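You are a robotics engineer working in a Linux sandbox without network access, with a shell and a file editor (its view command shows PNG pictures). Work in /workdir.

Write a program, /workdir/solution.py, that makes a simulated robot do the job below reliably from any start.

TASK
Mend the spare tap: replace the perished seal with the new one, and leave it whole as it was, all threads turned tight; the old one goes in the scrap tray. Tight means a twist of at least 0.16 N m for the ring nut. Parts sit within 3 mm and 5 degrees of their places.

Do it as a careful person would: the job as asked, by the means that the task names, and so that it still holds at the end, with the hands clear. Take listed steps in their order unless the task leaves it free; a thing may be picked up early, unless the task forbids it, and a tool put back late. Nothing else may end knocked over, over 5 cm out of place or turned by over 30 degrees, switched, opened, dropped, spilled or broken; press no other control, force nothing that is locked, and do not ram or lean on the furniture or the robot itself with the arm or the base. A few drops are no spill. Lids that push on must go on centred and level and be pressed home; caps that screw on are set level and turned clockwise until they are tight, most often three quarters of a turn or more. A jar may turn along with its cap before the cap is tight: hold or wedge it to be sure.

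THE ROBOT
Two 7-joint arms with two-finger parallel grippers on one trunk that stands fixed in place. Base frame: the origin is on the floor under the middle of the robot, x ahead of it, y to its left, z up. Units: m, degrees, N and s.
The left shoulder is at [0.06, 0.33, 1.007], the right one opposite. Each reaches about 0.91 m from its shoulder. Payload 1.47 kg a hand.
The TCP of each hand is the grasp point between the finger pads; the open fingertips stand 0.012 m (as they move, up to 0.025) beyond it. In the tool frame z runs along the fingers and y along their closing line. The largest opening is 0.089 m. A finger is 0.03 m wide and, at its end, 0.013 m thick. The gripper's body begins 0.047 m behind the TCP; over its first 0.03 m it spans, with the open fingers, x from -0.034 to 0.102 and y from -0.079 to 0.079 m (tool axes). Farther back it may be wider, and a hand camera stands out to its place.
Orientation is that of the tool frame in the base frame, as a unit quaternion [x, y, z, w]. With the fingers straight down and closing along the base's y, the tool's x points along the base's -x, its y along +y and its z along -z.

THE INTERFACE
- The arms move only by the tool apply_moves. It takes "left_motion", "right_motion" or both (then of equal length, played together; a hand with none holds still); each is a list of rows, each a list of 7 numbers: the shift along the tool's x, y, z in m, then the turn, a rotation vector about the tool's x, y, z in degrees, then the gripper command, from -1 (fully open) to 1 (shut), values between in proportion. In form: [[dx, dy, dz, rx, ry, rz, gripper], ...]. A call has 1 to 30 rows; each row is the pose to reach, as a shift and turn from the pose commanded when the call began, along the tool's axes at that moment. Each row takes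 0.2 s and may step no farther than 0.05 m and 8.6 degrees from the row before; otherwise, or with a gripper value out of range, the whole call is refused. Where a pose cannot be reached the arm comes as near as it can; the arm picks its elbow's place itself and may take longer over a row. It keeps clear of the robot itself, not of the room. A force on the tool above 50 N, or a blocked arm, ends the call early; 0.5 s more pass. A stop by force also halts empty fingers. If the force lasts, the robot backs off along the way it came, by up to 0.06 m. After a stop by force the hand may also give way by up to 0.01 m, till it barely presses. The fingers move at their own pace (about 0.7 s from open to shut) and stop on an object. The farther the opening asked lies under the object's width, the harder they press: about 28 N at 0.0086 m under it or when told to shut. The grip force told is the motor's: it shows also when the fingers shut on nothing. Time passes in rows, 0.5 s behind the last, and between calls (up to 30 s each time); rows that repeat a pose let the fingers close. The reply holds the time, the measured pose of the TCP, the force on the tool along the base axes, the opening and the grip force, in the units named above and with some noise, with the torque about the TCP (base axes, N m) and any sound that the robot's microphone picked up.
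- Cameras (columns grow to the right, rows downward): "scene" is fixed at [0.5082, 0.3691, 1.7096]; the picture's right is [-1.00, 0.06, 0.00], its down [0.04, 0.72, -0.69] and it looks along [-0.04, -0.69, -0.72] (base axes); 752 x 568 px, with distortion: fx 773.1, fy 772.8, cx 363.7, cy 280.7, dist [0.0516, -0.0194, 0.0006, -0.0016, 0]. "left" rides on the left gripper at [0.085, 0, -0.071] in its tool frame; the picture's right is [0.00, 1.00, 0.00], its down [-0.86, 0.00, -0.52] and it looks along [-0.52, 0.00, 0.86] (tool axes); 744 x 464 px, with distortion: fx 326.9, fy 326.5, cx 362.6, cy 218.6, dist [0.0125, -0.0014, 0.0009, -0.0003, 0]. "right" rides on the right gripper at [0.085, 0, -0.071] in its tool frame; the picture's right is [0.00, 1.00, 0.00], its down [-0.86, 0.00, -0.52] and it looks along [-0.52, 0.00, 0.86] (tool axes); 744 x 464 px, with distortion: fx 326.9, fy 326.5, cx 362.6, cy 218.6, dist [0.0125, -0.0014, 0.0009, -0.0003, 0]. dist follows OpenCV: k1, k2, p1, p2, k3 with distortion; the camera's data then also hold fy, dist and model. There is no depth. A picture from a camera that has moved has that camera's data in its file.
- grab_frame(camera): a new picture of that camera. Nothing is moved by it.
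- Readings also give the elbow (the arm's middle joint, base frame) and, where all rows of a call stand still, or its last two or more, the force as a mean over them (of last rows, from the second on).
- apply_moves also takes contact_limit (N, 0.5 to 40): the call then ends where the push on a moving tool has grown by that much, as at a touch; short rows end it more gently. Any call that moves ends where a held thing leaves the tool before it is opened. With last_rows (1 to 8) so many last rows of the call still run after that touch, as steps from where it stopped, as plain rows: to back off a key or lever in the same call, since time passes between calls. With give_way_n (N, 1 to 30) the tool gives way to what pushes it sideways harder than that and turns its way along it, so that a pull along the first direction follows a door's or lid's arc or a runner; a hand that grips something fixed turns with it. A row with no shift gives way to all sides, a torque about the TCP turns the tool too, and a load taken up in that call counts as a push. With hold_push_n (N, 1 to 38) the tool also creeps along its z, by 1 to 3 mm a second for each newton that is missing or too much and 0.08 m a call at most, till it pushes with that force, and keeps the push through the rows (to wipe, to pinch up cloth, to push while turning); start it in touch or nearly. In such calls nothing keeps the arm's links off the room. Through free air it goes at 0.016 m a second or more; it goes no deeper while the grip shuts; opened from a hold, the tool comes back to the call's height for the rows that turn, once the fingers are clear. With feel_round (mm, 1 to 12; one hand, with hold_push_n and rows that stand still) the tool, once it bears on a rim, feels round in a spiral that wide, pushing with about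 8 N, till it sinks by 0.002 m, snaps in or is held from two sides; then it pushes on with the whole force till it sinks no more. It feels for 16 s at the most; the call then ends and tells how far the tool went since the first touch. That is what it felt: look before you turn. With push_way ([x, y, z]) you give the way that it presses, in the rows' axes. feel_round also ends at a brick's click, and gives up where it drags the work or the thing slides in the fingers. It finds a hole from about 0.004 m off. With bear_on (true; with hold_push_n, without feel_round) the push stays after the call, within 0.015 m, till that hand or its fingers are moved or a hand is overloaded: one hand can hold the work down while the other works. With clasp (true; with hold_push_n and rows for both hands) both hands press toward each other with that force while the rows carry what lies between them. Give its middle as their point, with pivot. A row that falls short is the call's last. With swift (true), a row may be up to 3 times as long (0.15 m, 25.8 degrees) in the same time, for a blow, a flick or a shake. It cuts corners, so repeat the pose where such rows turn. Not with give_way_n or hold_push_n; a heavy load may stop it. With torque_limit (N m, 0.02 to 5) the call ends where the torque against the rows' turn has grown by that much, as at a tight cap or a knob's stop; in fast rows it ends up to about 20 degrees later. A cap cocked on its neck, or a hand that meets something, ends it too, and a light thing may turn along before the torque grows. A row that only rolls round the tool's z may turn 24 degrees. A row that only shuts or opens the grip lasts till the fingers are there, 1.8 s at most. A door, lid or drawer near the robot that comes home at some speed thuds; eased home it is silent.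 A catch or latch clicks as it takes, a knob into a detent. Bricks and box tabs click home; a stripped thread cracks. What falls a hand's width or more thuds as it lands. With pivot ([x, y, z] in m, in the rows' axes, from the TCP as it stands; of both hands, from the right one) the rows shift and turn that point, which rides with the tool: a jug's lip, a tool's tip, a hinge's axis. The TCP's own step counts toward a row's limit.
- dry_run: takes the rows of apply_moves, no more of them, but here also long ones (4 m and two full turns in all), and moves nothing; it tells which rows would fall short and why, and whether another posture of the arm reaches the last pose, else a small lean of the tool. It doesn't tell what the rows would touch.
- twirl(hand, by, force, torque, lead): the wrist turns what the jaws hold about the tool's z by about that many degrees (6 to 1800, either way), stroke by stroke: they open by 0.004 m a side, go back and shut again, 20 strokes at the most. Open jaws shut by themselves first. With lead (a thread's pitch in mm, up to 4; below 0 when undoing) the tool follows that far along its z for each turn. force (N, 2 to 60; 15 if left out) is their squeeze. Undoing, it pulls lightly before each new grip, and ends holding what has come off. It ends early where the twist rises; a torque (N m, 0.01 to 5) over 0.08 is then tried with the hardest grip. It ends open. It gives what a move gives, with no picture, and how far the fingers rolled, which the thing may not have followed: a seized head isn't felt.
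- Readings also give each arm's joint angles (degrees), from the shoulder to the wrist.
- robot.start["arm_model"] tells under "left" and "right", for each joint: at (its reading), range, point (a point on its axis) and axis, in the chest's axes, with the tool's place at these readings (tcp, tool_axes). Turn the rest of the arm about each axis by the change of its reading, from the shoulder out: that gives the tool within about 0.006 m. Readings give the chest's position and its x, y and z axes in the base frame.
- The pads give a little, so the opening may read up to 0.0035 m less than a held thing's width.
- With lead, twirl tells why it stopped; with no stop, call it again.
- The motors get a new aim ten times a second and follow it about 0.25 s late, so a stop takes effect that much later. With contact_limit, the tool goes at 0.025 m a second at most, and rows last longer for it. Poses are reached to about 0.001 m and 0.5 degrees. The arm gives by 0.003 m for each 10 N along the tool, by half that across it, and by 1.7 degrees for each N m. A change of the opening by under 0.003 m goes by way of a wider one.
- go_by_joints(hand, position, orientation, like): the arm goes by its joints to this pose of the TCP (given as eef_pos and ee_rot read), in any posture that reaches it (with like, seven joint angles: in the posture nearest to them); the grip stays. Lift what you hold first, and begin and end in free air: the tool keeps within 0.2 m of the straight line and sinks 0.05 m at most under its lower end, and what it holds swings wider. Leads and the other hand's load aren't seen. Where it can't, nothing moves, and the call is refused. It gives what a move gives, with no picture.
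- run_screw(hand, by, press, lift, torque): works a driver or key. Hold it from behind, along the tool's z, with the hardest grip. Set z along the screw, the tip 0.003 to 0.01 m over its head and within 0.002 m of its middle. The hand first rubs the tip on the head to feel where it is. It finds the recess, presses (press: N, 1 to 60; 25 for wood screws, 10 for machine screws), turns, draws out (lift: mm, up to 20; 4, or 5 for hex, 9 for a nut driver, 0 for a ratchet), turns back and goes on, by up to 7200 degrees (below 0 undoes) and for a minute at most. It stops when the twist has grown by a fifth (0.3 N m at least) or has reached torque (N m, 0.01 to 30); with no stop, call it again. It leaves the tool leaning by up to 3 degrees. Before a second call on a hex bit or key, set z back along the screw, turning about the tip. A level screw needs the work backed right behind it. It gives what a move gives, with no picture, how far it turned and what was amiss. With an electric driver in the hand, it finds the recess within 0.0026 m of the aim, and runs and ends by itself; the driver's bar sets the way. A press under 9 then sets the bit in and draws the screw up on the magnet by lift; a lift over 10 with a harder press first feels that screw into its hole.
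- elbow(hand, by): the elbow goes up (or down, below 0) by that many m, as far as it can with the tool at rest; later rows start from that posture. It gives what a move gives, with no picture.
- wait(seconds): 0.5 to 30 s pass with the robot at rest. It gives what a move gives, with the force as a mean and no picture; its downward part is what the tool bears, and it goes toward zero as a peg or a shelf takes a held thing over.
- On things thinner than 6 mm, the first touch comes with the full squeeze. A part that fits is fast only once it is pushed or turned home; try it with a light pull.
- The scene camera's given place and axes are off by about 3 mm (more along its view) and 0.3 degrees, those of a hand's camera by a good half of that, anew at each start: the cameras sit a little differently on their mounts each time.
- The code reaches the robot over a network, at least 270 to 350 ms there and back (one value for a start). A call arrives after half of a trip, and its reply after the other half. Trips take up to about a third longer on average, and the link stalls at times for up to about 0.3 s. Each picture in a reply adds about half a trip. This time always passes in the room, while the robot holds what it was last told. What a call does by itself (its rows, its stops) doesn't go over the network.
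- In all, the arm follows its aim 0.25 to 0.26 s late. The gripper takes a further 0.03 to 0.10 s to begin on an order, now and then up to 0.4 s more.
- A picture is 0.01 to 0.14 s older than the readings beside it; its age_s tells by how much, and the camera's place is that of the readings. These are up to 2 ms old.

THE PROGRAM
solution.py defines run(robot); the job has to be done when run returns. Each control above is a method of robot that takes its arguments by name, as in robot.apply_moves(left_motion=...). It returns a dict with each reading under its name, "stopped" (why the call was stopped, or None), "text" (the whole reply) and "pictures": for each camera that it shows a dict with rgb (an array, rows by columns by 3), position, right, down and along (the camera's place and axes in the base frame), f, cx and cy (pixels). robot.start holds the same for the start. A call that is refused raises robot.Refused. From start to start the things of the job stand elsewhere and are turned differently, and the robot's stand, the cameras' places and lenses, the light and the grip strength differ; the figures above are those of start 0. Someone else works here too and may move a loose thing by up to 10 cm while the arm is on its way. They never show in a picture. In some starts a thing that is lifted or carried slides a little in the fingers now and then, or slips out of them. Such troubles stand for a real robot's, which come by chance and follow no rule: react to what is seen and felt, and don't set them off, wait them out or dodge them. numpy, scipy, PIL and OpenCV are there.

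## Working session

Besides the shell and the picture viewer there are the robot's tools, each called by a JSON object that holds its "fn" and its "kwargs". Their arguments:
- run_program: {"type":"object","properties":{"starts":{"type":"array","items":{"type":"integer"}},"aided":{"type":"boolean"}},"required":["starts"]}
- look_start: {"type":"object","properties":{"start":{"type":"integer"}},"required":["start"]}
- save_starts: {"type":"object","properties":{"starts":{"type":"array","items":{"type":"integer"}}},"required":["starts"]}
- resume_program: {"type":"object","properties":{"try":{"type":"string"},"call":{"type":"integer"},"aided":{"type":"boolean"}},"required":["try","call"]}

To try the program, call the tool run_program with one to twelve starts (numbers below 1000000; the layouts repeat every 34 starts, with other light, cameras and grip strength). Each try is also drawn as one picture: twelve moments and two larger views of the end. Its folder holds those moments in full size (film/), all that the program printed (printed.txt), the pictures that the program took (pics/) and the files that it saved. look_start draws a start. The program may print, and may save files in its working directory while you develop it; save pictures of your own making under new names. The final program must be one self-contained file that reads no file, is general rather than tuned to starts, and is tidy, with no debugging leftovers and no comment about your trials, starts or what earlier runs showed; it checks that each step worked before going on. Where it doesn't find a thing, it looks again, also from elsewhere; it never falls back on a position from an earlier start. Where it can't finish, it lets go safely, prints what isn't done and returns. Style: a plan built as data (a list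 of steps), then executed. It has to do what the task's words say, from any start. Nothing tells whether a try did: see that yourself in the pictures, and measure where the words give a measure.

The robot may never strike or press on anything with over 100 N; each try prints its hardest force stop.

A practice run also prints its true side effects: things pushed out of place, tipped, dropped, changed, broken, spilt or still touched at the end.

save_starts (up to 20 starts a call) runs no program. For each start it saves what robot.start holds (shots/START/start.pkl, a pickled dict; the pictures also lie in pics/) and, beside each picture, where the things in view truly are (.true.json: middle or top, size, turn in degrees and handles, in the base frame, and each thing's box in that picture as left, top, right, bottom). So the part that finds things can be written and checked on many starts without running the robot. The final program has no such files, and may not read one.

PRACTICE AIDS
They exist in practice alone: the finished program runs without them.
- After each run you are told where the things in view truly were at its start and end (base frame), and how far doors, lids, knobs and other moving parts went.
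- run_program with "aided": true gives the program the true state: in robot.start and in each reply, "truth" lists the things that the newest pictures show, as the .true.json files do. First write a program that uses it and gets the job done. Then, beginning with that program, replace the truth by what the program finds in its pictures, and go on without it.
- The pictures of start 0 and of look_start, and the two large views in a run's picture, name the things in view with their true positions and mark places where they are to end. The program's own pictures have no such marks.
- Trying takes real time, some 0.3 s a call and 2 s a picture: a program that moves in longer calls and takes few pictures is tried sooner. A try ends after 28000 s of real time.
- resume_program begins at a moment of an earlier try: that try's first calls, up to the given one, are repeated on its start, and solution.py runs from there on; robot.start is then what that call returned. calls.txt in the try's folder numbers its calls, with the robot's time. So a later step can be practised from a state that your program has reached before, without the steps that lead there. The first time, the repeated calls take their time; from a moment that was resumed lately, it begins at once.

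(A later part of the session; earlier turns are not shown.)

{"fn": "run_program", "kwargs": {"starts": [544,549,557,563,568,575]}}

```text
start 544: the program ran to its end; ended at 847 s after 324 calls; force stops 0; side effects: none; picture: runs/049_start544/film.png
truly, at the start (base frame, m): new seal middle [0.378, -0.393, 0.904], turned 166.0 degrees; swivel spout middle [0.49, -0.096, 1.0], turned -90.0 degrees; slip ring middle [0.49, -0.159, 1.014], turned -90.0 degrees; tap shroud middle [0.49, -0.16, 1.036], turned -90.0 degrees; tap handle middle [0.456, -0.16, 1.07], turned -90.0 degrees; perished seal middle [0.49, -0.16, 0.964], turned -90.0 degrees; scrap top [0.521, -0.323, 0.904], turned -118.0 degrees; scrap tray middle [0.521, -0.323, 0.911], turned -118.0 degrees
truly, at the end (base frame, m): new seal middle [0.49, -0.16, 0.964], turned -158.0 degrees; swivel spout middle [0.49, -0.096, 1.0], turned -91.0 degrees; slip ring middle [0.49, -0.16, 1.014], turned -60.0 degrees; tap shroud middle [0.49, -0.16, 1.036], turned -74.0 degrees; tap handle middle [0.456, -0.16, 1.07], turned -90.0 degrees; perished seal middle [0.52, -0.322, 0.908], turned -89.0 degrees; scrap top [0.522, -0.323, 0.904], turned -118.0 degrees; scrap tray middle [0.522, -0.323, 0.911], turned -118.0 degrees
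truly, parts that move: kettle lid turns from 0 (shut) to 82 (open) degrees: -0 at the start, -0 to -0 on the way, -0 at the end; kettle switch turns from 0 (shut) to 14 (open) degrees: 0 at the start, 0 to 0 on the way, 0 at the end; kitchen scale tare button slides from 0 (shut) to 2 (open) mm: -0 at the start, -0 to -0 on the way, -0 at the end; right pan cupboard door turns from 0 (shut) to 108 (open) degrees: 0 at the start, 0 to 0 on the way, 0 at the end; middle cupboard drawer slides from 0 (shut) to 473 (open) mm: 0 at the start, 0 to 0 on the way, 0 at the end
The ring nut is tight at 0.24 N m.
The tap is mended.

start 549: the program ran to its end; ended at 865 s after 328 calls; force stops 0; side effects: none; picture: runs/049_start549/film.png
truly, at the start (base frame, m): new seal middle [0.473, -0.29, 0.904], turned -177.0 degrees; swivel spout middle [0.54, 0.004, 1.0], turned -90.0 degrees; slip ring middle [0.54, -0.059, 1.014], turned -90.0 degrees; tap shroud middle [0.54, -0.06, 1.036], turned -90.0 degrees; tap handle middle [0.506, -0.06, 1.07], turned -90.0 degrees; perished seal middle [0.54, -0.06, 0.964], turned -90.0 degrees; scrap top [0.446, -0.149, 0.904], turned -151.0 degrees; scrap tray middle [0.446, -0.149, 0.911], turned -151.0 degrees
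truly, at the end (base frame, m): new seal middle [0.54, -0.06, 0.964], turned -134.0 degrees; swivel spout middle [0.538, 0.003, 1.0], turned -88.0 degrees; slip ring middle [0.54, -0.06, 1.014], turned -88.0 degrees; tap shroud middle [0.54, -0.06, 1.036], turned -60.0 degrees; tap handle middle [0.506, -0.06, 1.07], turned -90.0 degrees; perished seal middle [0.447, -0.146, 0.908], turned -135.0 degrees; scrap top [0.446, -0.149, 0.904], turned -151.0 degrees; scrap tray middle [0.446, -0.149, 0.911], turned -151.0 degrees
truly, parts that move: kettle switch turns from 0 (shut) to 14 (open) degrees: 0 at the start, 0 to 0 on the way, 0 at the end; kitchen scale tare button slides from 0 (shut) to 2 (open) mm: -0 at the start, -0 to -0 on the way, -0 at the end; right pan cupboard door turns from 0 (shut) to 108 (open) degrees: 0 at the start, 0 to 0 on the way, 0 at the end; middle cupboard drawer slides from 0 (shut) to 473 (open) mm: 0 at the start, 0 to 0 on the way, 0 at the end
The ring nut is tight at 0.25 N m.
The tap is mended.

start 557: the program ran to its end; ended at 838 s after 324 calls; force stops 0; side effects: none; picture: runs/049_start557/film.png
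truly, at the start (base frame, m): new seal middle [0.43, -0.372, 0.904], turned 158.0 degrees; swivel spout middle [0.49, -0.046, 1.0], turned -90.0 degrees; slip ring middle [0.49, -0.109, 1.014], turned -90.0 degrees; tap shroud middle [0.49, -0.11, 1.036], turned -90.0 degrees; tap handle middle [0.456, -0.11, 1.07], turned -90.0 degrees; perished seal middle [0.49, -0.11, 0.964], turned -90.0 degrees; scrap top [0.561, -0.273, 0.904], turned -77.0 degrees
truly, at the end (base frame, m): new seal middle [0.49, -0.11, 0.964], turned -178.0 degrees; swivel spout middle [0.489, -0.046, 1.0], turned -90.0 degrees; slip ring middle [0.49, -0.11, 1.014], turned -107.0 degrees; tap shroud middle [0.49, -0.11, 1.036], turned -91.0 degrees; tap handle middle [0.456, -0.11, 1.07], turned -90.0 degrees; perished seal middle [0.557, -0.273, 0.908], turned -60.0 degrees; scrap top [0.562, -0.273, 0.904], turned -77.0 degrees; scrap tray middle [0.562, -0.273, 0.911], turned -77.0 degrees
truly, parts that move: kettle lid turns from 0 (shut) to 82 (open) degrees: -0 at the start, -0 to -0 on the way, -0 at the end; kettle switch turns from 0 (shut) to 14 (open) degrees: 0 at the start, 0 to 0 on the way, 0 at the end; kitchen scale tare button slides from 0 (shut) to 2 (open) mm: -0 at the start, -0 to -0 on the way, -0 at the end; right pan cupboard door turns from 0 (shut) to 108 (open) degrees: 0 at the start, 0 to 0 on the way, 0 at the end; middle cupboard drawer slides from 0 (shut) to 473 (open) mm: 0 at the start, 0 to 0 on the way, 0 at the end
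The ring nut is tight at 0.27 N m.
The tap is mended.

start 563: the program ran to its end; ended at 824 s after 315 calls; force stops 0; side effects: none; picture: runs/049_start563/film.png
truly, at the start (base frame, m): new seal middle [0.377, -0.168, 0.904], turned 138.0 degrees; swivel spout middle [0.49, 0.004, 1.0], turned -90.0 degrees; slip ring middle [0.49, -0.059, 1.014], turned -90.0 degrees; tap shroud middle [0.49, -0.06, 1.036], turned -90.0 degrees; tap handle middle [0.456, -0.06, 1.07], turned -90.0 degrees; perished seal middle [0.49, -0.06, 0.964], turned -90.0 degrees; scrap top [0.553, -0.247, 0.904], turned 37.0 degrees
truly, at the end (base frame, m): new seal middle [0.49, -0.06, 0.964], turned 134.0 degrees; swivel spout middle [0.49, 0.003, 1.0], turned -91.0 degrees; slip ring middle [0.49, -0.06, 1.014], turned -46.0 degrees; tap shroud middle [0.49, -0.06, 1.036], turned -46.0 degrees; tap handle middle [0.456, -0.06, 1.07], turned -90.0 degrees; perished seal middle [0.553, -0.247, 0.908], turned -58.0 degrees; scrap top [0.553, -0.247, 0.904], turned 37.0 degrees; scrap tray middle [0.553, -0.247, 0.911], turned 37.0 degrees
truly, parts that move: kettle switch turns from 0 (shut) to 14 (open) degrees: 0 at the start, 0 to 0 on the way, 0 at the end; kettle lid turns from 0 (shut) to 82 (open) degrees: -0 at the start, -0 to -0 on the way, -0 at the end; kitchen scale tare button slides from 0 (shut) to 2 (open) mm: -0 at the start, -0 to -0 on the way, -0 at the end; middle cupboard drawer slides from 0 (shut) to 473 (open) mm: 0 at the start, 0 to 0 on the way, 0 at the end; right pan cupboard door turns from 0 (shut) to 108 (open) degrees: 0 at the start, 0 to 0 on the way, 0 at the end
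The ring nut is tight at 0.26 N m.
The tap is mended.

start 568: the program ran to its end; ended at 3344 s after 1048 calls; force stops 0; side effects: none; picture: runs/049_start568/film.png
truly, at the start (base frame, m): new seal middle [0.581, 0.156, 0.904], turned 8.0 degrees; swivel spout middle [0.485, 0.349, 1.0], turned -45.0 degrees; slip ring middle [0.53, 0.305, 1.014], turned -45.0 degrees; tap shroud middle [0.53, 0.304, 1.036], turned -45.0 degrees; tap handle middle [0.506, 0.28, 1.07], turned -45.0 degrees; perished seal middle [0.53, 0.304, 0.964], turned -45.0 degrees; scrap top [0.704, 0.201, 0.904], turned -27.0 degrees
truly, at the end (base frame, m): new seal middle [0.53, 0.304, 0.964], turned 10.0 degrees; swivel spout middle [0.486, 0.348, 1.001], turned -45.0 degrees; slip ring middle [0.53, 0.305, 1.014], turned 61.0 degrees; ring nut middle [0.53, 0.305, 1.025], turned 45.0 degrees; tap shroud middle [0.606, 0.47, 0.915], turned 165.0 degrees; tap handle middle [0.675, 0.319, 0.917], turned 90.0 degrees; perished seal middle [0.704, 0.2, 0.908], turned -121.0 degrees; scrap top [0.705, 0.201, 0.904], turned -27.0 degrees
truly, parts that move: kettle lid turns from 0 (shut) to 82 (open) degrees: -0 at the start, -0 to -0 on the way, -0 at the end; kettle switch turns from 0 (shut) to 14 (open) degrees: 0 at the start, 0 to 0 on the way, 0 at the end; kitchen scale tare button slides from 0 (shut) to 2 (open) mm: -0 at the start, -0 to -0 on the way, -0 at the end; middle cupboard drawer slides from 0 (shut) to 473 (open) mm: 0 at the start, 0 to 0 on the way, 0 at the end; left pan cupboard door turns from 0 (shut) to 108 (open) degrees: 0 at the start, 0 to 0 on the way, 0 at the end
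Setback (undo the ring nut): stopped in row 2 (left hand): the held thing left the tool; the commanded pose is now the measured one
Setback (put the ring nut back): stopped in row 11 (left hand): the held thing left the tool; the commanded pose is now the measured one
Setback (put the ring nut back): the ring nut is not seen down on its seat
Setback (put the ring nut back): the fingers missed the ring nut
Setback (put the ring nut back): the fingers missed the ring nut
Setback (put the ring nut back): the fingers missed the ring nut
Setback (put the ring nut back): the fingers missed the ring nut
Setback (put the ring nut back): the fingers missed the ring nut
Setback (put the ring nut back): the ring nut is nowhere to be seen
Not done: put the ring nut back; turn the ring nut tight; see that the spout points as before; put the shroud back; put the handle back; see that the handle points as before; see that the old seal is still in the tray; take the hand away

start 575: the program ran to its end; ended at 834 s after 318 calls; force stops 0; side effects: none; picture: runs/049_start575/film.png
truly, at the start (base frame, m): new seal middle [0.578, -0.184, 0.904], turned -167.0 degrees; swivel spout middle [0.44, -0.096, 1.0], turned -90.0 degrees; slip ring middle [0.44, -0.159, 1.014], turned -90.0 degrees; tap shroud middle [0.44, -0.16, 1.036], turned -90.0 degrees; tap handle middle [0.406, -0.16, 1.07], turned -90.0 degrees; perished seal middle [0.44, -0.16, 0.964], turned -90.0 degrees; scrap top [0.503, -0.31, 0.904], turned -67.0 degrees; kitchen scale tare button middle [0.694, 0.035, 0.919], slid to -0.0 (shut 0.0, open 0.002); scrap tray middle [0.503, -0.31, 0.911], turned -67.0 degrees; kettle lid middle [0.791, -0.186, 1.115], turned to -0.0 degrees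 (shut 0.0, open 82.0)
truly, at the end (base frame, m): new seal middle [0.44, -0.16, 0.964], turned 156.0 degrees; swivel spout middle [0.439, -0.096, 1.0], turned -90.0 degrees; slip ring middle [0.44, -0.16, 1.014], turned -117.0 degrees; tap shroud middle [0.44, -0.16, 1.036], turned -3.0 degrees; tap handle middle [0.406, -0.159, 1.07], turned -91.0 degrees; perished seal middle [0.498, -0.311, 0.908], turned 4.0 degrees; scrap top [0.504, -0.31, 0.904], turned -67.0 degrees; scrap tray middle [0.504, -0.31, 0.911], turned -67.0 degrees; kettle switch middle [0.693, -0.238, 0.938], turned to 0.0 degrees (shut 0.0, open 14.0); kettle lid middle [0.791, -0.186, 1.115], turned to -0.0 degrees (shut 0.0, open 82.0)
truly, parts that move: kitchen scale tare button slides from 0 (shut) to 2 (open) mm: -0 at the start, -0 to -0 on the way, -0 at the end; kettle lid turns from 0 (shut) to 82 (open) degrees: -0 at the start, -0 to -0 on the way, -0 at the end; kettle switch turns from 0 (shut) to 14 (open) degrees: 0 at the start, 0 to 0 on the way, 0 at the end; middle cupboard drawer slides from 0 (shut) to 473 (open) mm: 0 at the start, 0 to 0 on the way, 0 at the end
The ring nut is tight at 0.24 N m.
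The tap is mended.
```

```bash
cd /workdir; ls runs/049_start568 | head; ls runs/049_start568/pics | wc -l; cat runs/049_start568/printed.txt; grep -n -i "left the tool\|stopped" runs/049_start568/calls.txt | head -40; sed -n 1,5p runs/049_start568/calls.txt
```

```text
calls.txt
film
film.png
pics
printed.txt
solution.py
650
Setback (undo the ring nut): stopped in row 2 (left hand): the held thing left the tool; the commanded pose is now the measured one
Setback (put the ring nut back): stopped in row 11 (left hand): the held thing left the tool; the commanded pose is now the measured one
Setback (put the ring nut back): the ring nut is not seen down on its seat
Setback (put the ring nut back): the fingers missed the ring nut
Setback (put the ring nut back): the fingers missed the ring nut
Setback (put the ring nut back): the fingers missed the ring nut
Setback (put the ring nut back): the fingers missed the ring nut
Setback (put the ring nut back): the fingers missed the ring nut
Setback (put the ring nut back): the ring nut is nowhere to be seen
Not done: put the ring nut back; turn the ring nut tight; see that the spout points as before; put the shroud back; put the handle back; see that the handle points as before; see that the old seal is still in the tray; take the hand away
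1 4.6 s apply_moves
2 8.5 s go_by_joints
3 11.2 s apply_moves
4 11.5 s grab_frame
5 14.1 s apply_moves
```

View /workdir/runs/049_start568/film.png

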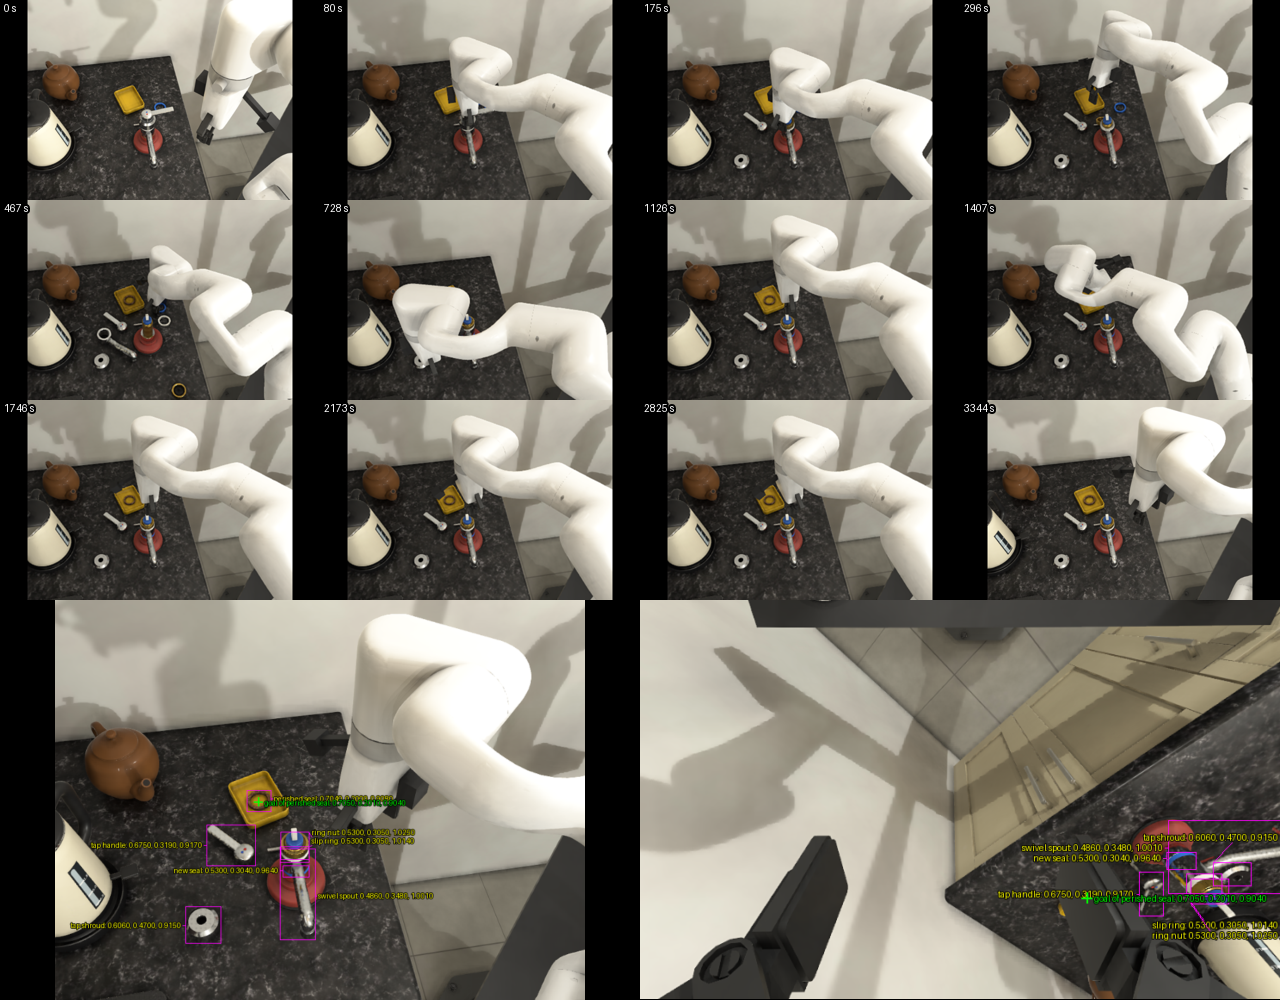

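```bash
cd /workdir; ls src; wc -l src/*; awk '$2>820 && $2<1330' runs/049_start568/calls.txt | awk '{printf "%s:%s:%s  ", $1,$2,substr($4,1,6)}'; echo; grep -n "def \|^class " src/*.py | sed -n 1,220p | awk -F: '{printf "%s:%s:%s\n",$1,$2,$3}' | cut -c1-110
```

```text
a_geom.py
b_view.py
bb_shape.py
c_parts.py
d_arm.py
e_bench.py
f_scout.py
g_handler.py
h_job.py
  117 src/a_geom.py
  177 src/b_view.py
  175 src/bb_shape.py
  151 src/c_parts.py
  294 src/d_arm.py
  195 src/e_bench.py
  157 src/f_scout.py
  324 src/g_handler.py
  205 src/h_job.py
 1795 total
298:821.9:apply_  299:822.2:grab_f  300:836.9:apply_  301:837.3:grab_f  302:839.8:apply_  303:840.1:grab_f  304:854.1:apply_  305:854.5:grab_f  306:856.5:apply_  307:856.9:grab_f  308:869.4:go_by_  309:871.7:apply_  310:874.0:go_by_  311:878.2:apply_  312:878.6:grab_f  313:881.0:go_by_  314:883.9:apply_  315:884.2:grab_f  316:897.5:apply_  317:897.8:grab_f  318:902.7:apply_  319:903.1:grab_f  320:908.8:apply_  321:910.6:apply_  322:910.9:grab_f  323:917.0:go_by_  324:918.6:go_by_  325:921.1:apply_  326:923.1:go_by_  327:924.4:go_by_  328:928.1:apply_  329:928.4:grab_f  330:931.8:apply_  331:932.2:grab_f  332:941.3:apply_  333:941.7:grab_f  334:944.2:apply_  335:944.5:grab_f  336:956.0:apply_  337:956.3:grab_f  338:962.1:apply_  339:963.8:go_by_  340:966.1:apply_  341:966.4:grab_f  342:979.9:apply_  343:981.8:go_by_  344:984.9:apply_  345:985.2:grab_f  346:990.0:apply_  347:990.4:grab_f  348:1005.9:apply_  349:1006.3:grab_f  350:1008.8:apply_  351:1009.1:grab_f  352:1020.8:go_by_  353:1022.1:go_by_  354:1025.9:apply_  355:1026.3:grab_f  356:1031.3:apply_  357:1032.8:go_by_  358:1034.1:go_by_  359:1036.3:apply_  360:1036.7:grab_f  361:1049.1:apply_  362:1049.5:grab_f  363:1051.9:apply_  364:1052.3:grab_f  365:1066.2:apply_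  366:1066.5:grab_f  367:1068.6:apply_  368:1068.9:grab_f  369:1079.3:go_by_  370:1082.0:apply_  371:1084.0:go_by_  372:1087.8:apply_  373:1088.2:grab_f  374:1091.6:apply_  375:1091.9:grab_f  376:1101.1:go_by_  377:1106.4:apply_  378:1110.0:apply_  379:1111.6:apply_  380:1113.1:apply_  381:1115.0:apply_  382:1115.3:grab_f  383:1120.2:apply_  384:1120.5:grab_f  385:1126.2:apply_  386:1128.0:apply_  387:1128.2:grab_f  388:1133.5:go_by_  389:1135.1:go_by_  390:1138.0:apply_  391:1139.7:go_by_  392:1141.0:go_by_  393:1144.3:apply_  394:1144.7:grab_f  395:1147.9:apply_  396:1148.2:grab_f  397:1156.9:apply_  398:1157.2:grab_f  399:1159.7:apply_  400:1160.1:grab_f  401:1171.2:apply_  402:1171.7:grab_f  403:1177.3:apply_  404:1179.0:go_by_  405:1180.3:go_by_  406:1183.0:apply_  407:1183.3:grab_f  408:1192.9:go_by_  409:1197.9:apply_  410:1199.6:go_by_  411:1202.0:apply_  412:1202.3:grab_f  413:1207.0:apply_  414:1207.3:grab_f  415:1220.6:apply_  416:1220.9:grab_f  417:1223.5:apply_  418:1223.8:grab_f  419:1235.4:go_by_  420:1236.8:go_by_  421:1240.7:apply_  422:1241.0:grab_f  423:1246.1:apply_  424:1247.8:go_by_  425:1249.2:go_by_  426:1251.7:apply_  427:1252.0:grab_f  428:1264.1:apply_  429:1264.4:grab_f  430:1267.0:apply_  431:1267.3:grab_f  432:1280.8:apply_  433:1281.1:grab_f  434:1283.2:apply_  435:1283.5:grab_f  436:1294.3:go_by_  437:1299.6:apply_  438:1300.0:grab_f  439:1302.3:apply_  440:1302.6:grab_f  441:1314.9:apply_  442:1315.2:grab_f  443:1320.1:apply_  444:1320.4:grab_f  445:1326.1:apply_  446:1327.9:apply_  447:1328.2:grab_f  
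src/a_geom.py:17:class Setback(Exception)
src/a_geom.py:21:class Loss(Setback)
src/a_geom.py:30:def turn(degrees)
src/a_geom.py:35:def pose(position=(0, 0, 0), axes=np.eye(3))
src/a_geom.py:41:def nudge(six)
src/a_geom.py:46:def nudges(sixes, frame)
src/a_geom.py:53:def six_of(matrix)
src/a_geom.py:57:def apply(matrix, points)
src/a_geom.py:61:def unit(vectors)
src/a_geom.py:65:def raised(matrix, by)
src/a_geom.py:69:def heading(degrees)
src/a_geom.py:74:def bearing(vector)
src/a_geom.py:78:def wrap(degrees)
src/a_geom.py:82:def upright(position, yaw=0.0)
src/a_geom.py:86:def tilt_of(matrix)
src/a_geom.py:93:def tool(position, yaw, lean=0.0)
src/a_geom.py:98:def swing_and_yaw(matrix)
src/a_geom.py:107:def grid(centre, half, step)
src/a_geom.py:114:def blur(image, sigma)
src/b_view.py:3:class View
src/b_view.py:6:    def __init__(self, picture)
src/b_view.py:19:    def project(self, points)
src/b_view.py:27:    def shows(self, points)
src/b_view.py:31:    def sample(self, image, points, outside=0.0)
src/b_view.py:36:    def texture(self, points)
src/b_view.py:42:    def tints(self)
src/b_view.py:58:    def edges(self)
src/b_view.py:66:    def without(self, faces, colours)
src/b_view.py:78:def likeness(first, second)
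src/b_view.py:84:def find_stand(views, radius=0.053)
src/b_view.py:99:def texture_matches(views, centre, step, reach, half=14)
src/b_view.py:119:def calibrate(views, centre)
src/b_view.py:128:        def gaps(x)
src/b_view.py:141:class Worktop
src/b_view.py:146:    def __init__(self, views, centre)
src/b_view.py:154:    def read(self, layer, points)
src/b_view.py:158:    def complete(self, columns, shoulder)
src/b_view.py:173:    def depth(self, area)
src/bb_shape.py:3:def lathe(*profile, sides=36)
src/bb_shape.py:9:def block(low, high, chamfer=0)
src/bb_shape.py:17:def pipe(radius, start, end, round_end=False)
src/bb_shape.py:25:class Shape
src/bb_shape.py:28:    def __init__(self, *bodies)
src/bb_shape.py:52:def hidden(view, points, things)
src/bb_shape.py:70:class Outline
src/bb_shape.py:73:    def __init__(self, view, shape, where, others=None)
src/bb_shape.py:99:    def thinned(self)
src/bb_shape.py:107:    def match(self, moves, width)
src/bb_shape.py:109:        def at(image, points)
src/bb_shape.py:120:class Sighting
src/bb_shape.py:129:    def merit(self)
src/bb_shape.py:133:def agreement(outlines, moves, width)
src/bb_shape.py:140:def fit(views, shape, where, spread, others, axes=np.eye(3))
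src/bb_shape.py:161:def candidates(views, shape, starts, reach, step=0.005)
src/c_parts.py:4:class Thing
src/c_parts.py:22:    def middle(self)
src/c_parts.py:26:    def tipped(self)
src/c_parts.py:29:    def columns(self, where)
src/c_parts.py:44:def ring(colour, inner, outer, height)
src/c_parts.py:48:def tap_body()
src/c_parts.py:59:def scrap_tray()
src/c_parts.py:69:def grounded(shape, axes)
src/c_parts.py:74:def lying(shape, *downs)
src/c_parts.py:79:def plain_ring(name, colour, bite, seat, inner=18, outer=24, height=8)
src/c_parts.py:85:def handle_shape(slope, lever)
src/c_parts.py:92:def make_parts()
src/c_parts.py:117:def grips(part)
src/c_parts.py:134:def pinches(part)
src/d_arm.py:7:def fingertip(opening)
src/d_arm.py:13:def hand_points(opening)
src/d_arm.py:33:def finger_shape(opening)
src/d_arm.py:39:class Arm
src/d_arm.py:44:    def __init__(self, robot, side)
src/d_arm.py:56:    def reading(self, name)
src/d_arm.py:60:    def measured(self)
src/d_arm.py:64:    def opening(self)
src/d_arm.py:68:    def force(self)
src/d_arm.py:72:    def wrist_roll(self)
src/d_arm.py:76:    def azimuth(self, position)
src/d_arm.py:79:    def outward(self, target)
src/d_arm.py:83:    def twist(self, target)
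src/d_arm.py:87:    def wrist(self, target)
src/d_arm.py:94:    def forearm(self, target)
src/d_arm.py:99:    def stretch(self, target)
src/d_arm.py:103:    def bend(self, target)
src/d_arm.py:112:    def reaches(self, target)
src/d_arm.py:119:    def drawn_in(self, target)
src/d_arm.py:126:    def look(self)
src/d_arm.py:135:    def send(self, rows, **options)
src/d_arm.py:160:    def between(self, start, end, pace)
src/d_arm.py:169:    def path(self, targets, pace)
src/d_arm.py:172:    def play(self, poses, rest, **options)
src/d_arm.py:182:    def move(self, *targets, pace=0.03, rest=2, **options)
src/d_arm.py:185:    def feel(self, target, limit, pace=0.004)
src/d_arm.py:189:    def stops_short(self, target, limit, slack)
src/d_arm.py:193:    def slide(self, target, limit)
src/d_arm.py:203:    def feel_round(self, push)
src/d_arm.py:207:    def roll(self, degrees, advance=0.0, pace=23, **options)
src/d_arm.py:213:    def ask_opening(self, opening)
src/d_arm.py:216:    def set_opening(self, opening)
src/d_arm.py:220:    def change_posture(self, target, like)
src/d_arm.py:228:    def linkage(self, joints)
src/d_arm.py:239:    def follow(self, joints, target, rounds=3)
src/d_arm.py:248:    def strays(self, joints)
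src/d_arm.py:254:    def swivels(self, joints)
src/d_arm.py:264:    def tuck(self, path)
src/d_arm.py:266:        def forecast(joints)
src/d_arm.py:269:        def cost(steps)
src/d_arm.py:281:    def glide(self, *targets, pace, rest=2)
src/d_arm.py:289:    def unfold(self, target)
src/e_bench.py:5:class Bench
src/e_bench.py:8:    def __init__(self)
src/e_bench.py:13:    def axis(self)
src/e_bench.py:17:    def things(self, *but)
src/e_bench.py:21:    def columns(self, *but)
src/e_bench.py:24:    def gaps(self, points, *but)
src/e_bench.py:29:    def seat(self, part)
src/e_bench.py:32:    def height(self, part)
src/e_bench.py:35:    def lowest(self, thing, where)
src/e_bench.py:38:    def off_axis(self, thing)
src/e_bench.py:41:    def on_post(self, part)
src/e_bench.py:44:    def seated(self, part)
src/e_bench.py:49:    def over_tray(self, point)
src/e_bench.py:53:    def in_tray(self, part)
src/e_bench.py:56:    def screens(self, view, thing)
src/e_bench.py:60:    def settle(self, views, thing, where, spread, axes=np.eye(3), shape=None)
src/e_bench.py:65:    def accept(self, thing, sightings, least=0.6)
src/e_bench.py:75:    def on_worktop(self, views, thing, where)
src/e_bench.py:89:    def margin(self, points)
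src/e_bench.py:93:    def possible(self, thing, where)
src/e_bench.py:97:    def stands_out(self, thing, where)
src/e_bench.py:103:    def search(self, views, thing, starts, reach, step, count)
src/e_bench.py:105:        def known(view)
src/e_bench.py:115:    def seek(self, views, thing, centre, reach)
src/e_bench.py:122:    def confirm(self, views, thing)
src/e_bench.py:131:    def along_post(self, views, part)
src/e_bench.py:144:    def sight_heading(self, views, part)
src/e_bench.py:150:    def sight_post(self, view, held)
src/e_bench.py:160:    def in_fingers(self, view, part, gripped)
src/e_bench.py:162:        def settle(*spread)
src/e_bench.py:173:    def take_stock(self, views, stand)
src/f_scout.py:6:class Option
src/f_scout.py:16:class Scout
src/f_scout.py:19:    def __init__(self, robot)
src/f_scout.py:30:    def wary(self)
src/f_scout.py:33:    def clearance(self, hand, opening, but)
src/f_scout.py:43:    def over(self, hand)
src/f_scout.py:53:    def usable(self, hand)
src/f_scout.py:56:    def strain(self, hand)
src/f_scout.py:63:    def distrust(self, hand)
src/f_scout.py:67:    def best(self, options, but, least=-np.inf)
src/f_scout.py:80:    def travel(self, target)
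src/f_scout.py:92:    def look(self)
src/f_scout.py:99:    def face(self, point, thing, leans=(0, 20, 40))
src/f_scout.py:116:    def look_twice(self, point, thing, **how)
src/f_scout.py:119:    def inspect(self, thing)
src/f_scout.py:129:    def hunt(self, thing)
src/f_scout.py:141:    def locate(self, thing)
src/f_scout.py:147:    def arrive(self, thing, choose)
src/g_handler.py:5:class Handler(Scout)
src/g_handler.py:8:    def __init__(self, robot)
src/g_handler.py:14:    def hand_for(self, where)
src/g_handler.py:19:    def landing(part, hold, width, lean=63)
src/g_handler.py:37:    def choose_grip(self, part)
src/g_handler.py:39:        def sunk(hand, width)
src/g_handler.py:42:        def options(cost, width, hands)
src/g_handler.py:47:        def proper()
src/g_handler.py:52:        def makeshift()
src/g_handler.py:71:    def choose_spot(self, part, hold, rest, unsteady=False)
src/g_handler.py:78:        def space(points)
src/g_handler.py:82:        def options(indices)
src/g_handler.py:108:    def keep_berth(self)
src/g_handler.py:114:    def choose_drop(self, part)
src/g_handler.py:129:    def gripping(self)
src/g_handler.py:132:    def close_on(self, part, hand)
src/g_handler.py:141:    def grip(self, part)
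src/g_handler.py:149:    def check_hold(self)
src/g_handler.py:154:    def measure_hold(self)
src/g_handler.py:166:    def release(self)
src/g_handler.py:174:    def set_down(self, hand)
src/g_handler.py:183:    def put_aside(self, part)
src/g_handler.py:200:    def held_fast(self, pull)
src/g_handler.py:204:    def centre_by_touch(self)
src/g_handler.py:214:    def lift(self, part)
src/g_handler.py:226:    def line_up(self, part, height)
src/g_handler.py:228:        def hand_at(yaw)
src/g_handler.py:245:    def thread_on(self, part, height)
src/g_handler.py:263:    def press_home(self, part)
src/g_handler.py:275:    def rewind(self, nut, end, height)
src/g_handler.py:285:    def unscrew(self, nut)
src/g_handler.py:298:    def snug(self)
src/g_handler.py:309:    def screw_on(self, nut)
src/h_job.py:5:class Job(Handler)
src/h_job.py:12:    def find_tap(self)
src/h_job.py:26:    def survey(self)
src/h_job.py:49:    def pick(self, part)
src/h_job.py:58:    def fetch(self, part)
src/h_job.py:67:    def take_off(self, part)
src/h_job.py:73:    def scrap(self, part)
src/h_job.py:86:    def put_on(self, part)
src/h_job.py:98:    def tighten(self, nut)
src/h_job.py:113:    def straighten(self, part)
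src/h_job.py:129:    def stand_back(self)
src/h_job.py:133:    def recover(self, part=None)
src/h_job.py:148:    def give_up(self)
src/h_job.py:182:def carry_out(robot, job, words, step, *names)
src/h_job.py:198:def run(robot)
```

```bash
cd /workdir; cat src/h_job.py src/f_scout.py
```

```text
# ---------------------------------------------------------------- the job

class Job(Handler):
    """The steps of the repair. Each checks its own result, and can be begun again after a setback."""

    # ahead of the tap, to its left and over it (m); the hand's twist and lean (degrees)
    VIEWPOINTS = [(-0.05, -0.19, 0.28, 0, 28), (-0.05, 0, 0.28, 0, 28), (-0.03, 0.14, 0.28, 0, 28),
                  (-0.03, 0, 0.24, -90, 0), (-0.03, 0, 0.24, 90, 0), (-0.03, 0, 0.24, 160, 0)]

    def find_tap(self):
        """Roughly where the tap's stand is; if the first pictures do not show it, both hands look round."""
        views = [View(picture) for picture in self.arm.robot.start["pictures"].values()]
        for twist in 90, 0, -90, None:
            stand = find_stand(views)
            if stand is not None or twist is None:
                break
            for arm in self.arms:
                arm.move(tool(arm.aim[:3, 3], arm.azimuth(arm.aim[:3, 3]) + twist, 20), rest=3)
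                views.append(arm.look())
        if stand is None:
            raise Setback("the tap is nowhere to be seen")
        return stand

    def survey(self):
        """Takes the nearer arm for the work, and with its camera takes stock of the bench."""
        stand, bench = self.find_tap(), self.bench
        arm, idle = sorted(self.arms, key=lambda arm: np.linalg.norm(arm.shoulder - stand))
        rests = [idle.shoulder + heading(idle.azimuth(idle.aim[:3, 3]) - idle.hand_sign * by) * 0.28 for by in range(0, 120, 5)]
        rest = next((each for each in rests if np.linalg.norm((each - stand)[:2]) > 0.47), rests[-1])
        idle.move(tool(np.r_[rest[:2], idle.aim[2, 3]], idle.azimuth(rest) + idle.twist(idle.aim)), pace=0.04, rest=0)
        self.arm, views, azimuth = arm, [], arm.azimuth(stand)
        arm.unfold(tool(arm.shoulder * [1, 1, 0] + heading(azimuth) * 0.40 + UP * (stand[2] + 0.33), azimuth, 12))
        for ahead, left, height, twist, lean in self.VIEWPOINTS:
            position = stand + heading(azimuth) * ahead + heading(azimuth + 90) * left + UP * height
            target = arm.drawn_in(tool(position, arm.azimuth(position) + twist + 20 * self.wary * (twist < 100), lean))
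            arm.glide(target, pace=0.04, rest=3)
            views.append(arm.look())
        arm.mount, level = calibrate(views, stand)
        bench.take_stock(views, np.r_[stand[:2], level])
        bench.worktop.complete(bench.columns(), arm.shoulder)
        for thing in bench.tray, bench.parts["new seal"]:
            if thing.pose is None:
                self.hunt(thing)
                bench.worktop.complete(bench.columns(), arm.shoulder)
        self.keep_berth()

    def pick(self, part):
        """Gets a part into the fingers and clear of everything, from wherever it is."""
        if self.held is not part:
            self.grip(part)
            if part.name == "ring nut" and self.bench.on_post(part):
                self.unscrew(part)
            self.lift(part)
        self.measure_hold()

    def fetch(self, part):
        """Picks a part up in a proper grip, standing it up first if need be."""
        for _ in range(5):
            self.pick(part)
            if not self.makeshift:
                return
            self.put_aside(part)
        raise Setback(f"the {part.name} will not stand upright")

    def take_off(self, part):
        self.pick(part)
        self.put_aside(part)
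        if part.tipped:
            raise Setback(f"the {part.name} is not standing up")

    def scrap(self, part):
        tray = self.bench.tray
        if self.held is None and self.bench.in_tray(part):
            self.face(tray.middle, part, leans=(10, 25, 40))
        else:
            self.fetch(part)
            self.set_down(self.arrive(tray, lambda: self.choose_drop(part)))
            part.pose = upright(np.r_[part.middle[:2], self.bench.axis[2] + TRAY_FLOOR])
        self.locate(tray)
        self.locate(part)
        if not self.bench.in_tray(part):
            raise Setback(f"the {part.name} is not in the tray")

    def put_on(self, part):
        """The new seal is let go below the thread and slides the last bit, as the palm would meet the spindle."""
        self.fetch(part)
        self.arm.snapped = False
        self.thread_on(part, POST_TOP - 0.0295 if part.name == "new seal" else part.seat + part.proud)
        if part.snaps:
            self.press_home(part)
        self.release()
        part.pose = self.bench.seat(part)
        if not (self.inspect(part) and self.bench.seated(part)):
            raise Setback(f"the {part.name} is not seen down on its seat")

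    def tighten(self, nut):
        if self.held or not self.bench.seated(nut):
            self.put_on(nut)
        self.grip(nut)
        twist = next(filter(None, (self.screw_on(nut) for _ in range(12))), None)
        self.release()
        nut.pose = self.bench.seat(nut)
        self.inspect(nut)
        if self.bench.height(nut) > nut.seat + 0.0045:
            self.take_off(nut)
            raise Setback("the ring nut does not run down its thread")
        if twist is None:
            raise Setback("the ring nut does not come tight")
        print(f"The ring nut is tight at {twist:.2f} N m.")

    def straighten(self, part):
        """Swings the spout or the handle back to where it pointed, should it have turned."""
        for tolerance in 1.5, 2, 2.5, 3:
            views = self.look_twice(part.middle, part)
            if not (views and self.bench.sight_heading(views, part)):
                raise Setback(f"the {part.name} is hard to make out")
            off = wrap(bearing(part.pose[:3, 0]) - part.yaw)
            note("   heading off", off)
            if abs(off) < tolerance:
                return
            self.grip(part)
            offs = np.linspace(off, 0, int(abs(off) / 4) + 2)[1:]
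            self.arm.move(*(self.hand_for(self.bench.seat(part) @ upright(0, each)) for each in offs), contact_limit=12)
            self.release()
        raise Setback(f"the {part.name} does not stay straight")

    def stand_back(self):
        azimuth = self.arm.azimuth(self.bench.axis)
        self.travel(tool(self.arm.shoulder * [1, 1, 0] + heading(azimuth) * 0.33 + UP * (self.bench.axis[2] + 0.32), azimuth))

    def recover(self, part=None):
        """Gets the hand clear, with its part if that is still in the fingers and comes along; else finds the part."""
        if self.bench.worktop is None:
            return
        self.makeshift |= len(self.failures) % 3 == 0      # time for a fresh grip
        if self.held and not self.gripping:
            self.held.pose, self.held = self.arm.measured @ self.hold, None
        if self.held is None:
            self.arm.set_opening(self.width + 0.014)
            self.arm.move(self.arm.drawn_in(self.over(self.arm.aim)), pace=0.02)
        elif self.arm.slide(self.arm.drawn_in(self.over(self.arm.aim)), 10):
            self.release()
        if part and self.held is None:
            self.locate(part)

    def give_up(self):
        """Puts down what the hand holds and takes the hand away."""
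        if self.held and len(self.failures) < 3:
            self.put_aside(self.held)
        if self.held:
            self.arm.feel(raised(self.arm.aim, -0.01 - self.bench.height(self.held)), 2.5)
            self.release()
        if self.bench.worktop is not None:
            self.stand_back()


PLAN = [
    ("look the bench over", Job.survey),
    ("take the handle off", Job.take_off, "handle"),
    ("take the shroud off", Job.take_off, "shroud"),
    ("undo the ring nut", Job.take_off, "ring nut"),
    ("take the slip ring off", Job.take_off, "slip ring"),
    ("take the spout off", Job.take_off, "spout"),
    ("put the old seal in the scrap tray", Job.scrap, "old seal"),
    ("fit the new seal", Job.put_on, "new seal"),
    ("put the spout back", Job.put_on, "spout"),
    ("put the slip ring back", Job.put_on, "slip ring"),
    ("put the ring nut back", Job.put_on, "ring nut"),
    ("turn the ring nut tight", Job.tighten, "ring nut"),
    ("see that the spout points as before", Job.straighten, "spout"),
    ("put the shroud back", Job.put_on, "shroud"),
    ("put the handle back", Job.put_on, "handle"),
    ("see that the handle points as before", Job.straighten, "handle"),
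    ("see that the old seal is still in the tray", Job.scrap, "old seal"),
    ("take the hand away", Job.stand_back),
]
GOES = 10


def carry_out(robot, job, words, step, *names):
    """Whether a step got done, at the first go or a later one."""
    job.failures, parts = [], [job.bench.parts[name] for name in names]
    while len(job.failures) < GOES:
        note("STEP", words, len(job.failures))
        try:
            if job.wary or step is Job.give_up:
                job.recover(*parts)
            step(job, *parts)
            return True
        except (Setback, robot.Refused, ValueError, IndexError) as trouble:     # the last two from a useless picture
            print(f"Setback ({words}): {trouble}")
            job.failures += [job.choice] * (5 if isinstance(trouble, Loss) else 1)
    return False


def run(robot):
    job = Job(robot)
    for index, step in enumerate(PLAN):
        if not carry_out(robot, job, *step):
            carry_out(robot, job, "let go safely", Job.give_up)
            print("Not done:", "; ".join(words for words, *_ in PLAN[index:]))
            return
    print("The tap is mended.")


# ---------------------------------------------------------------- finding room and finding things

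@dataclass
class Option:
    """One way of doing something: the poses that the hand must take, and how its fingers stand."""

    cost: float
    hands: list
    width: float
    play: float = 0.014
    room: float = -np.inf


class Scout:
    """Moves the working arm about the bench without touching anything, and looks for things."""

    def __init__(self, robot):
        self.bench = Bench()
        self.arms = [Arm(robot, side) for side in ("left", "right")]
        self.held = self.hold = None    # the part in the fingers and its pose in the tool frame
        self.width = 0.056              # of the part that the fingers hold, held last or are about to hold
        self.stances = []               # where pictures have been taken from
        self.choice = np.eye(4)         # the hand's pose that was chosen last
        self.failures = []              # the poses so chosen when the step in hand went wrong

    @property
    def wary(self):
        return bool(self.failures)

    def clearance(self, hand, opening, but):
        """The room round the hand. Ground that is merely unknown weighs less than a thing, but what is there may overhang."""
        points, worktop = apply(hand, hand_points(opening)), self.bench.worktop
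        forearm = self.arm.forearm(hand)
        inside = worktop.read(worktop.headroom, np.r_[points, [forearm[0] + self.arm.outward(hand) * 0.11]]) - 0.01
        overhang = np.interp(points[:, 2] - self.bench.axis[2], [0.02, 0.08, 0.16, 0.2], [0, 0.045, 0.045, 0])
        unknown = min(max(inside.min(), inside.min() / 5), max(0.015 + (inside[:-1] - overhang).min() / 4, 0.0055))
        gaps = np.maximum(*self.bench.gaps(np.r_[forearm, points], but, self.held)).min(1)
        return min(gaps[:len(forearm)].min() - 0.075, gaps.min(), unknown)

    def over(self, hand):
        """The pose straight over this one from which the hand and its load can travel."""
        points = hand_points(self.width)
        if self.held:
            points = np.r_[points, apply(self.hold, self.held.shape.spots)]
        points = apply(hand, points)
        beside, above = self.bench.gaps(points, self.held)
        floor = self.bench.axis[2] + 0.078 - points[:, 2].min()
        return raised(hand, max(floor, (0.009 - above[beside < 0.05]).max(initial=0)))

    def usable(self, hand):
        return self.arm.reaches(hand) and self.arm.reaches(self.over(hand))

    def strain(self, hand):
        """A small cost that keeps the arm away from its limits and the elbow in."""
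        arm = self.arm
        sprawl = max(-hand[:3, 2] @ arm.outward(hand), 0)
        return (0.002 * (arm.twist(hand) / 180) ** 2 + 0.1 * max(arm.stretch(hand) - 0.53, 0)
                + 0.04 * sprawl ** 2 + 0.001 * max(25 - arm.bend(hand)[0], 0))

    def distrust(self, hand):
        """A cost for being like a pose that has led to a setback."""
        return sum(0.008 * np.exp(-(((hand - other) * [1, 1, 1, 12]) ** 2).sum()) for other in self.failures)

    def best(self, options, but, least=-np.inf):
        """The option that leaves the most room for the least cost; one without poses if none will do."""
        ample, top, chosen = 0.015, -np.inf, Option(0, [], self.width)
        for option in sorted(options, key=lambda option: option.cost):
            if ample - option.cost <= top:
                break
            if all(map(self.usable, option.hands)):
                option.room = min(ample, *(self.clearance(hand, option.width + option.play, but) for hand in option.hands))
                worth = option.room + 3 * min(option.room, 0) - option.cost - self.distrust(option.hands[0])
                if worth > top and option.room > least:
                    top, chosen, self.choice = worth, option, option.hands[0]
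        return chosen

    def travel(self, target):
        """Goes to a pose no higher than the things on the way make it necessary."""
        path = [self.arm.aim, *self.arm.between(self.arm.aim, target, 0.03)]
        level = np.array([each[2, 3] for each in path])
        needed = np.array([self.over(raised(each, self.bench.axis[2] - each[2, 3]))[2, 3] for each in path])
        needed[[0, -1]] = np.maximum(needed, level)[[0, -1]]
        heights = np.minimum(np.maximum.accumulate(needed), np.maximum.accumulate(needed[::-1])[::-1])
        way = [self.arm.drawn_in(raised(each, by)) for each, by in zip(path, heights - level)]
        if heights[0] > level[0] + 0.002:
            self.arm.move(way[0])
        self.arm.glide(*way[1:], target, pace=0.02 if self.held else 0.04)

    def look(self):
        view = self.arm.look()
        self.stances.append(view.pose[:3, 3])
        if self.held:
            self.held.pose = view.hand @ self.hold
        return view

    def face(self, point, thing, leans=(0, 20, 40)):
        """Whether the camera could be brought to bear on that point, from a side not tried lately."""
        around = point + heading(np.arange(0, 360, 60)) * 0.045 + UP * 0.01
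        ahead = np.array([0, -0.18, 1]) * (0.27 - 0.6 * (point - self.bench.axis)[2])
        options = []
        for yaw, lean in product(range(0, 360, 30), leans):
            hand = self.over(tool(point - apply(tool(0, yaw, lean) @ self.arm.camera, ahead), yaw, lean))
            eye = (hand @ self.arm.camera)[:3, 3]
            sights = np.linspace(around, eye, 25).reshape(-1, 3)
            blocked = (np.maximum(*self.bench.gaps(sights, thing, self.held)).min(1) < 0).reshape(25, -1).any(0).mean()
            fresh = min([np.linalg.norm(eye - other) for other in self.stances[-5:]] + [0.12])
            options.append(Option(0.012 * blocked - 0.1 * fresh + 0.5 * self.strain(hand), [hand], self.width))
        hands = self.best(options, None, 0.005).hands
        if hands:
            self.travel(hands[0])
        return bool(hands)

    def look_twice(self, point, thing, **how):
        return [self.look() for _ in range(2) if self.face(point, thing, **how)]

    def inspect(self, thing):
        """Whether a thing is where it is thought to be, or at least on the post if it was over that."""
        bench = self.bench
        if bench.confirm([self.look()], thing):
            return True
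        if bench.off_axis(thing) > 0.06 or bench.height(thing) < 0.05:
            return False
        views = self.look_twice(bench.axis + UP * 0.12, thing, leans=(0, 55))
        return bool(views) and bench.along_post(views, thing)

    def hunt(self, thing):
        """Looks over ever farther patches of the worktop, from two sides each."""
        bench = self.bench
        last = bench.axis if thing.pose is None else np.r_[thing.middle[:2], bench.axis[2]]
        patches = sorted(grid(last, 0.4, 0.2).reshape(-1, 3), key=lambda patch: np.linalg.norm(patch - last))
        for patch in patches[:21]:
            if bench.margin(patch) > -0.08:
                if bench.seek(self.look_twice(patch, thing), thing, patch, 0.125):
                    return
        if not bench.seated(thing):
            raise Loss(f"the {thing.name} is nowhere to be seen")

    def locate(self, thing):
        if self.bench.seated(thing) and not self.wary:
            self.bench.sight_post(self.look(), None)
        elif not self.inspect(thing):
            self.hunt(thing)

    def arrive(self, thing, choose):
        """Goes over the hand's pose chosen for a thing, and chooses anew if the thing turns out to be elsewhere."""
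        for _ in range(4):
            hand, was = choose(), thing.pose
            self.travel(self.over(hand))
            self.locate(thing)
            if abs(apply(thing.pose, thing.shape.spots) - apply(was, thing.shape.spots)).max() < 0.008:
                hand = thing.pose @ np.linalg.inv(was) @ hand
                self.travel(self.over(hand))
                return hand
        raise Setback(f"the {thing.name} is hard to make out")
```

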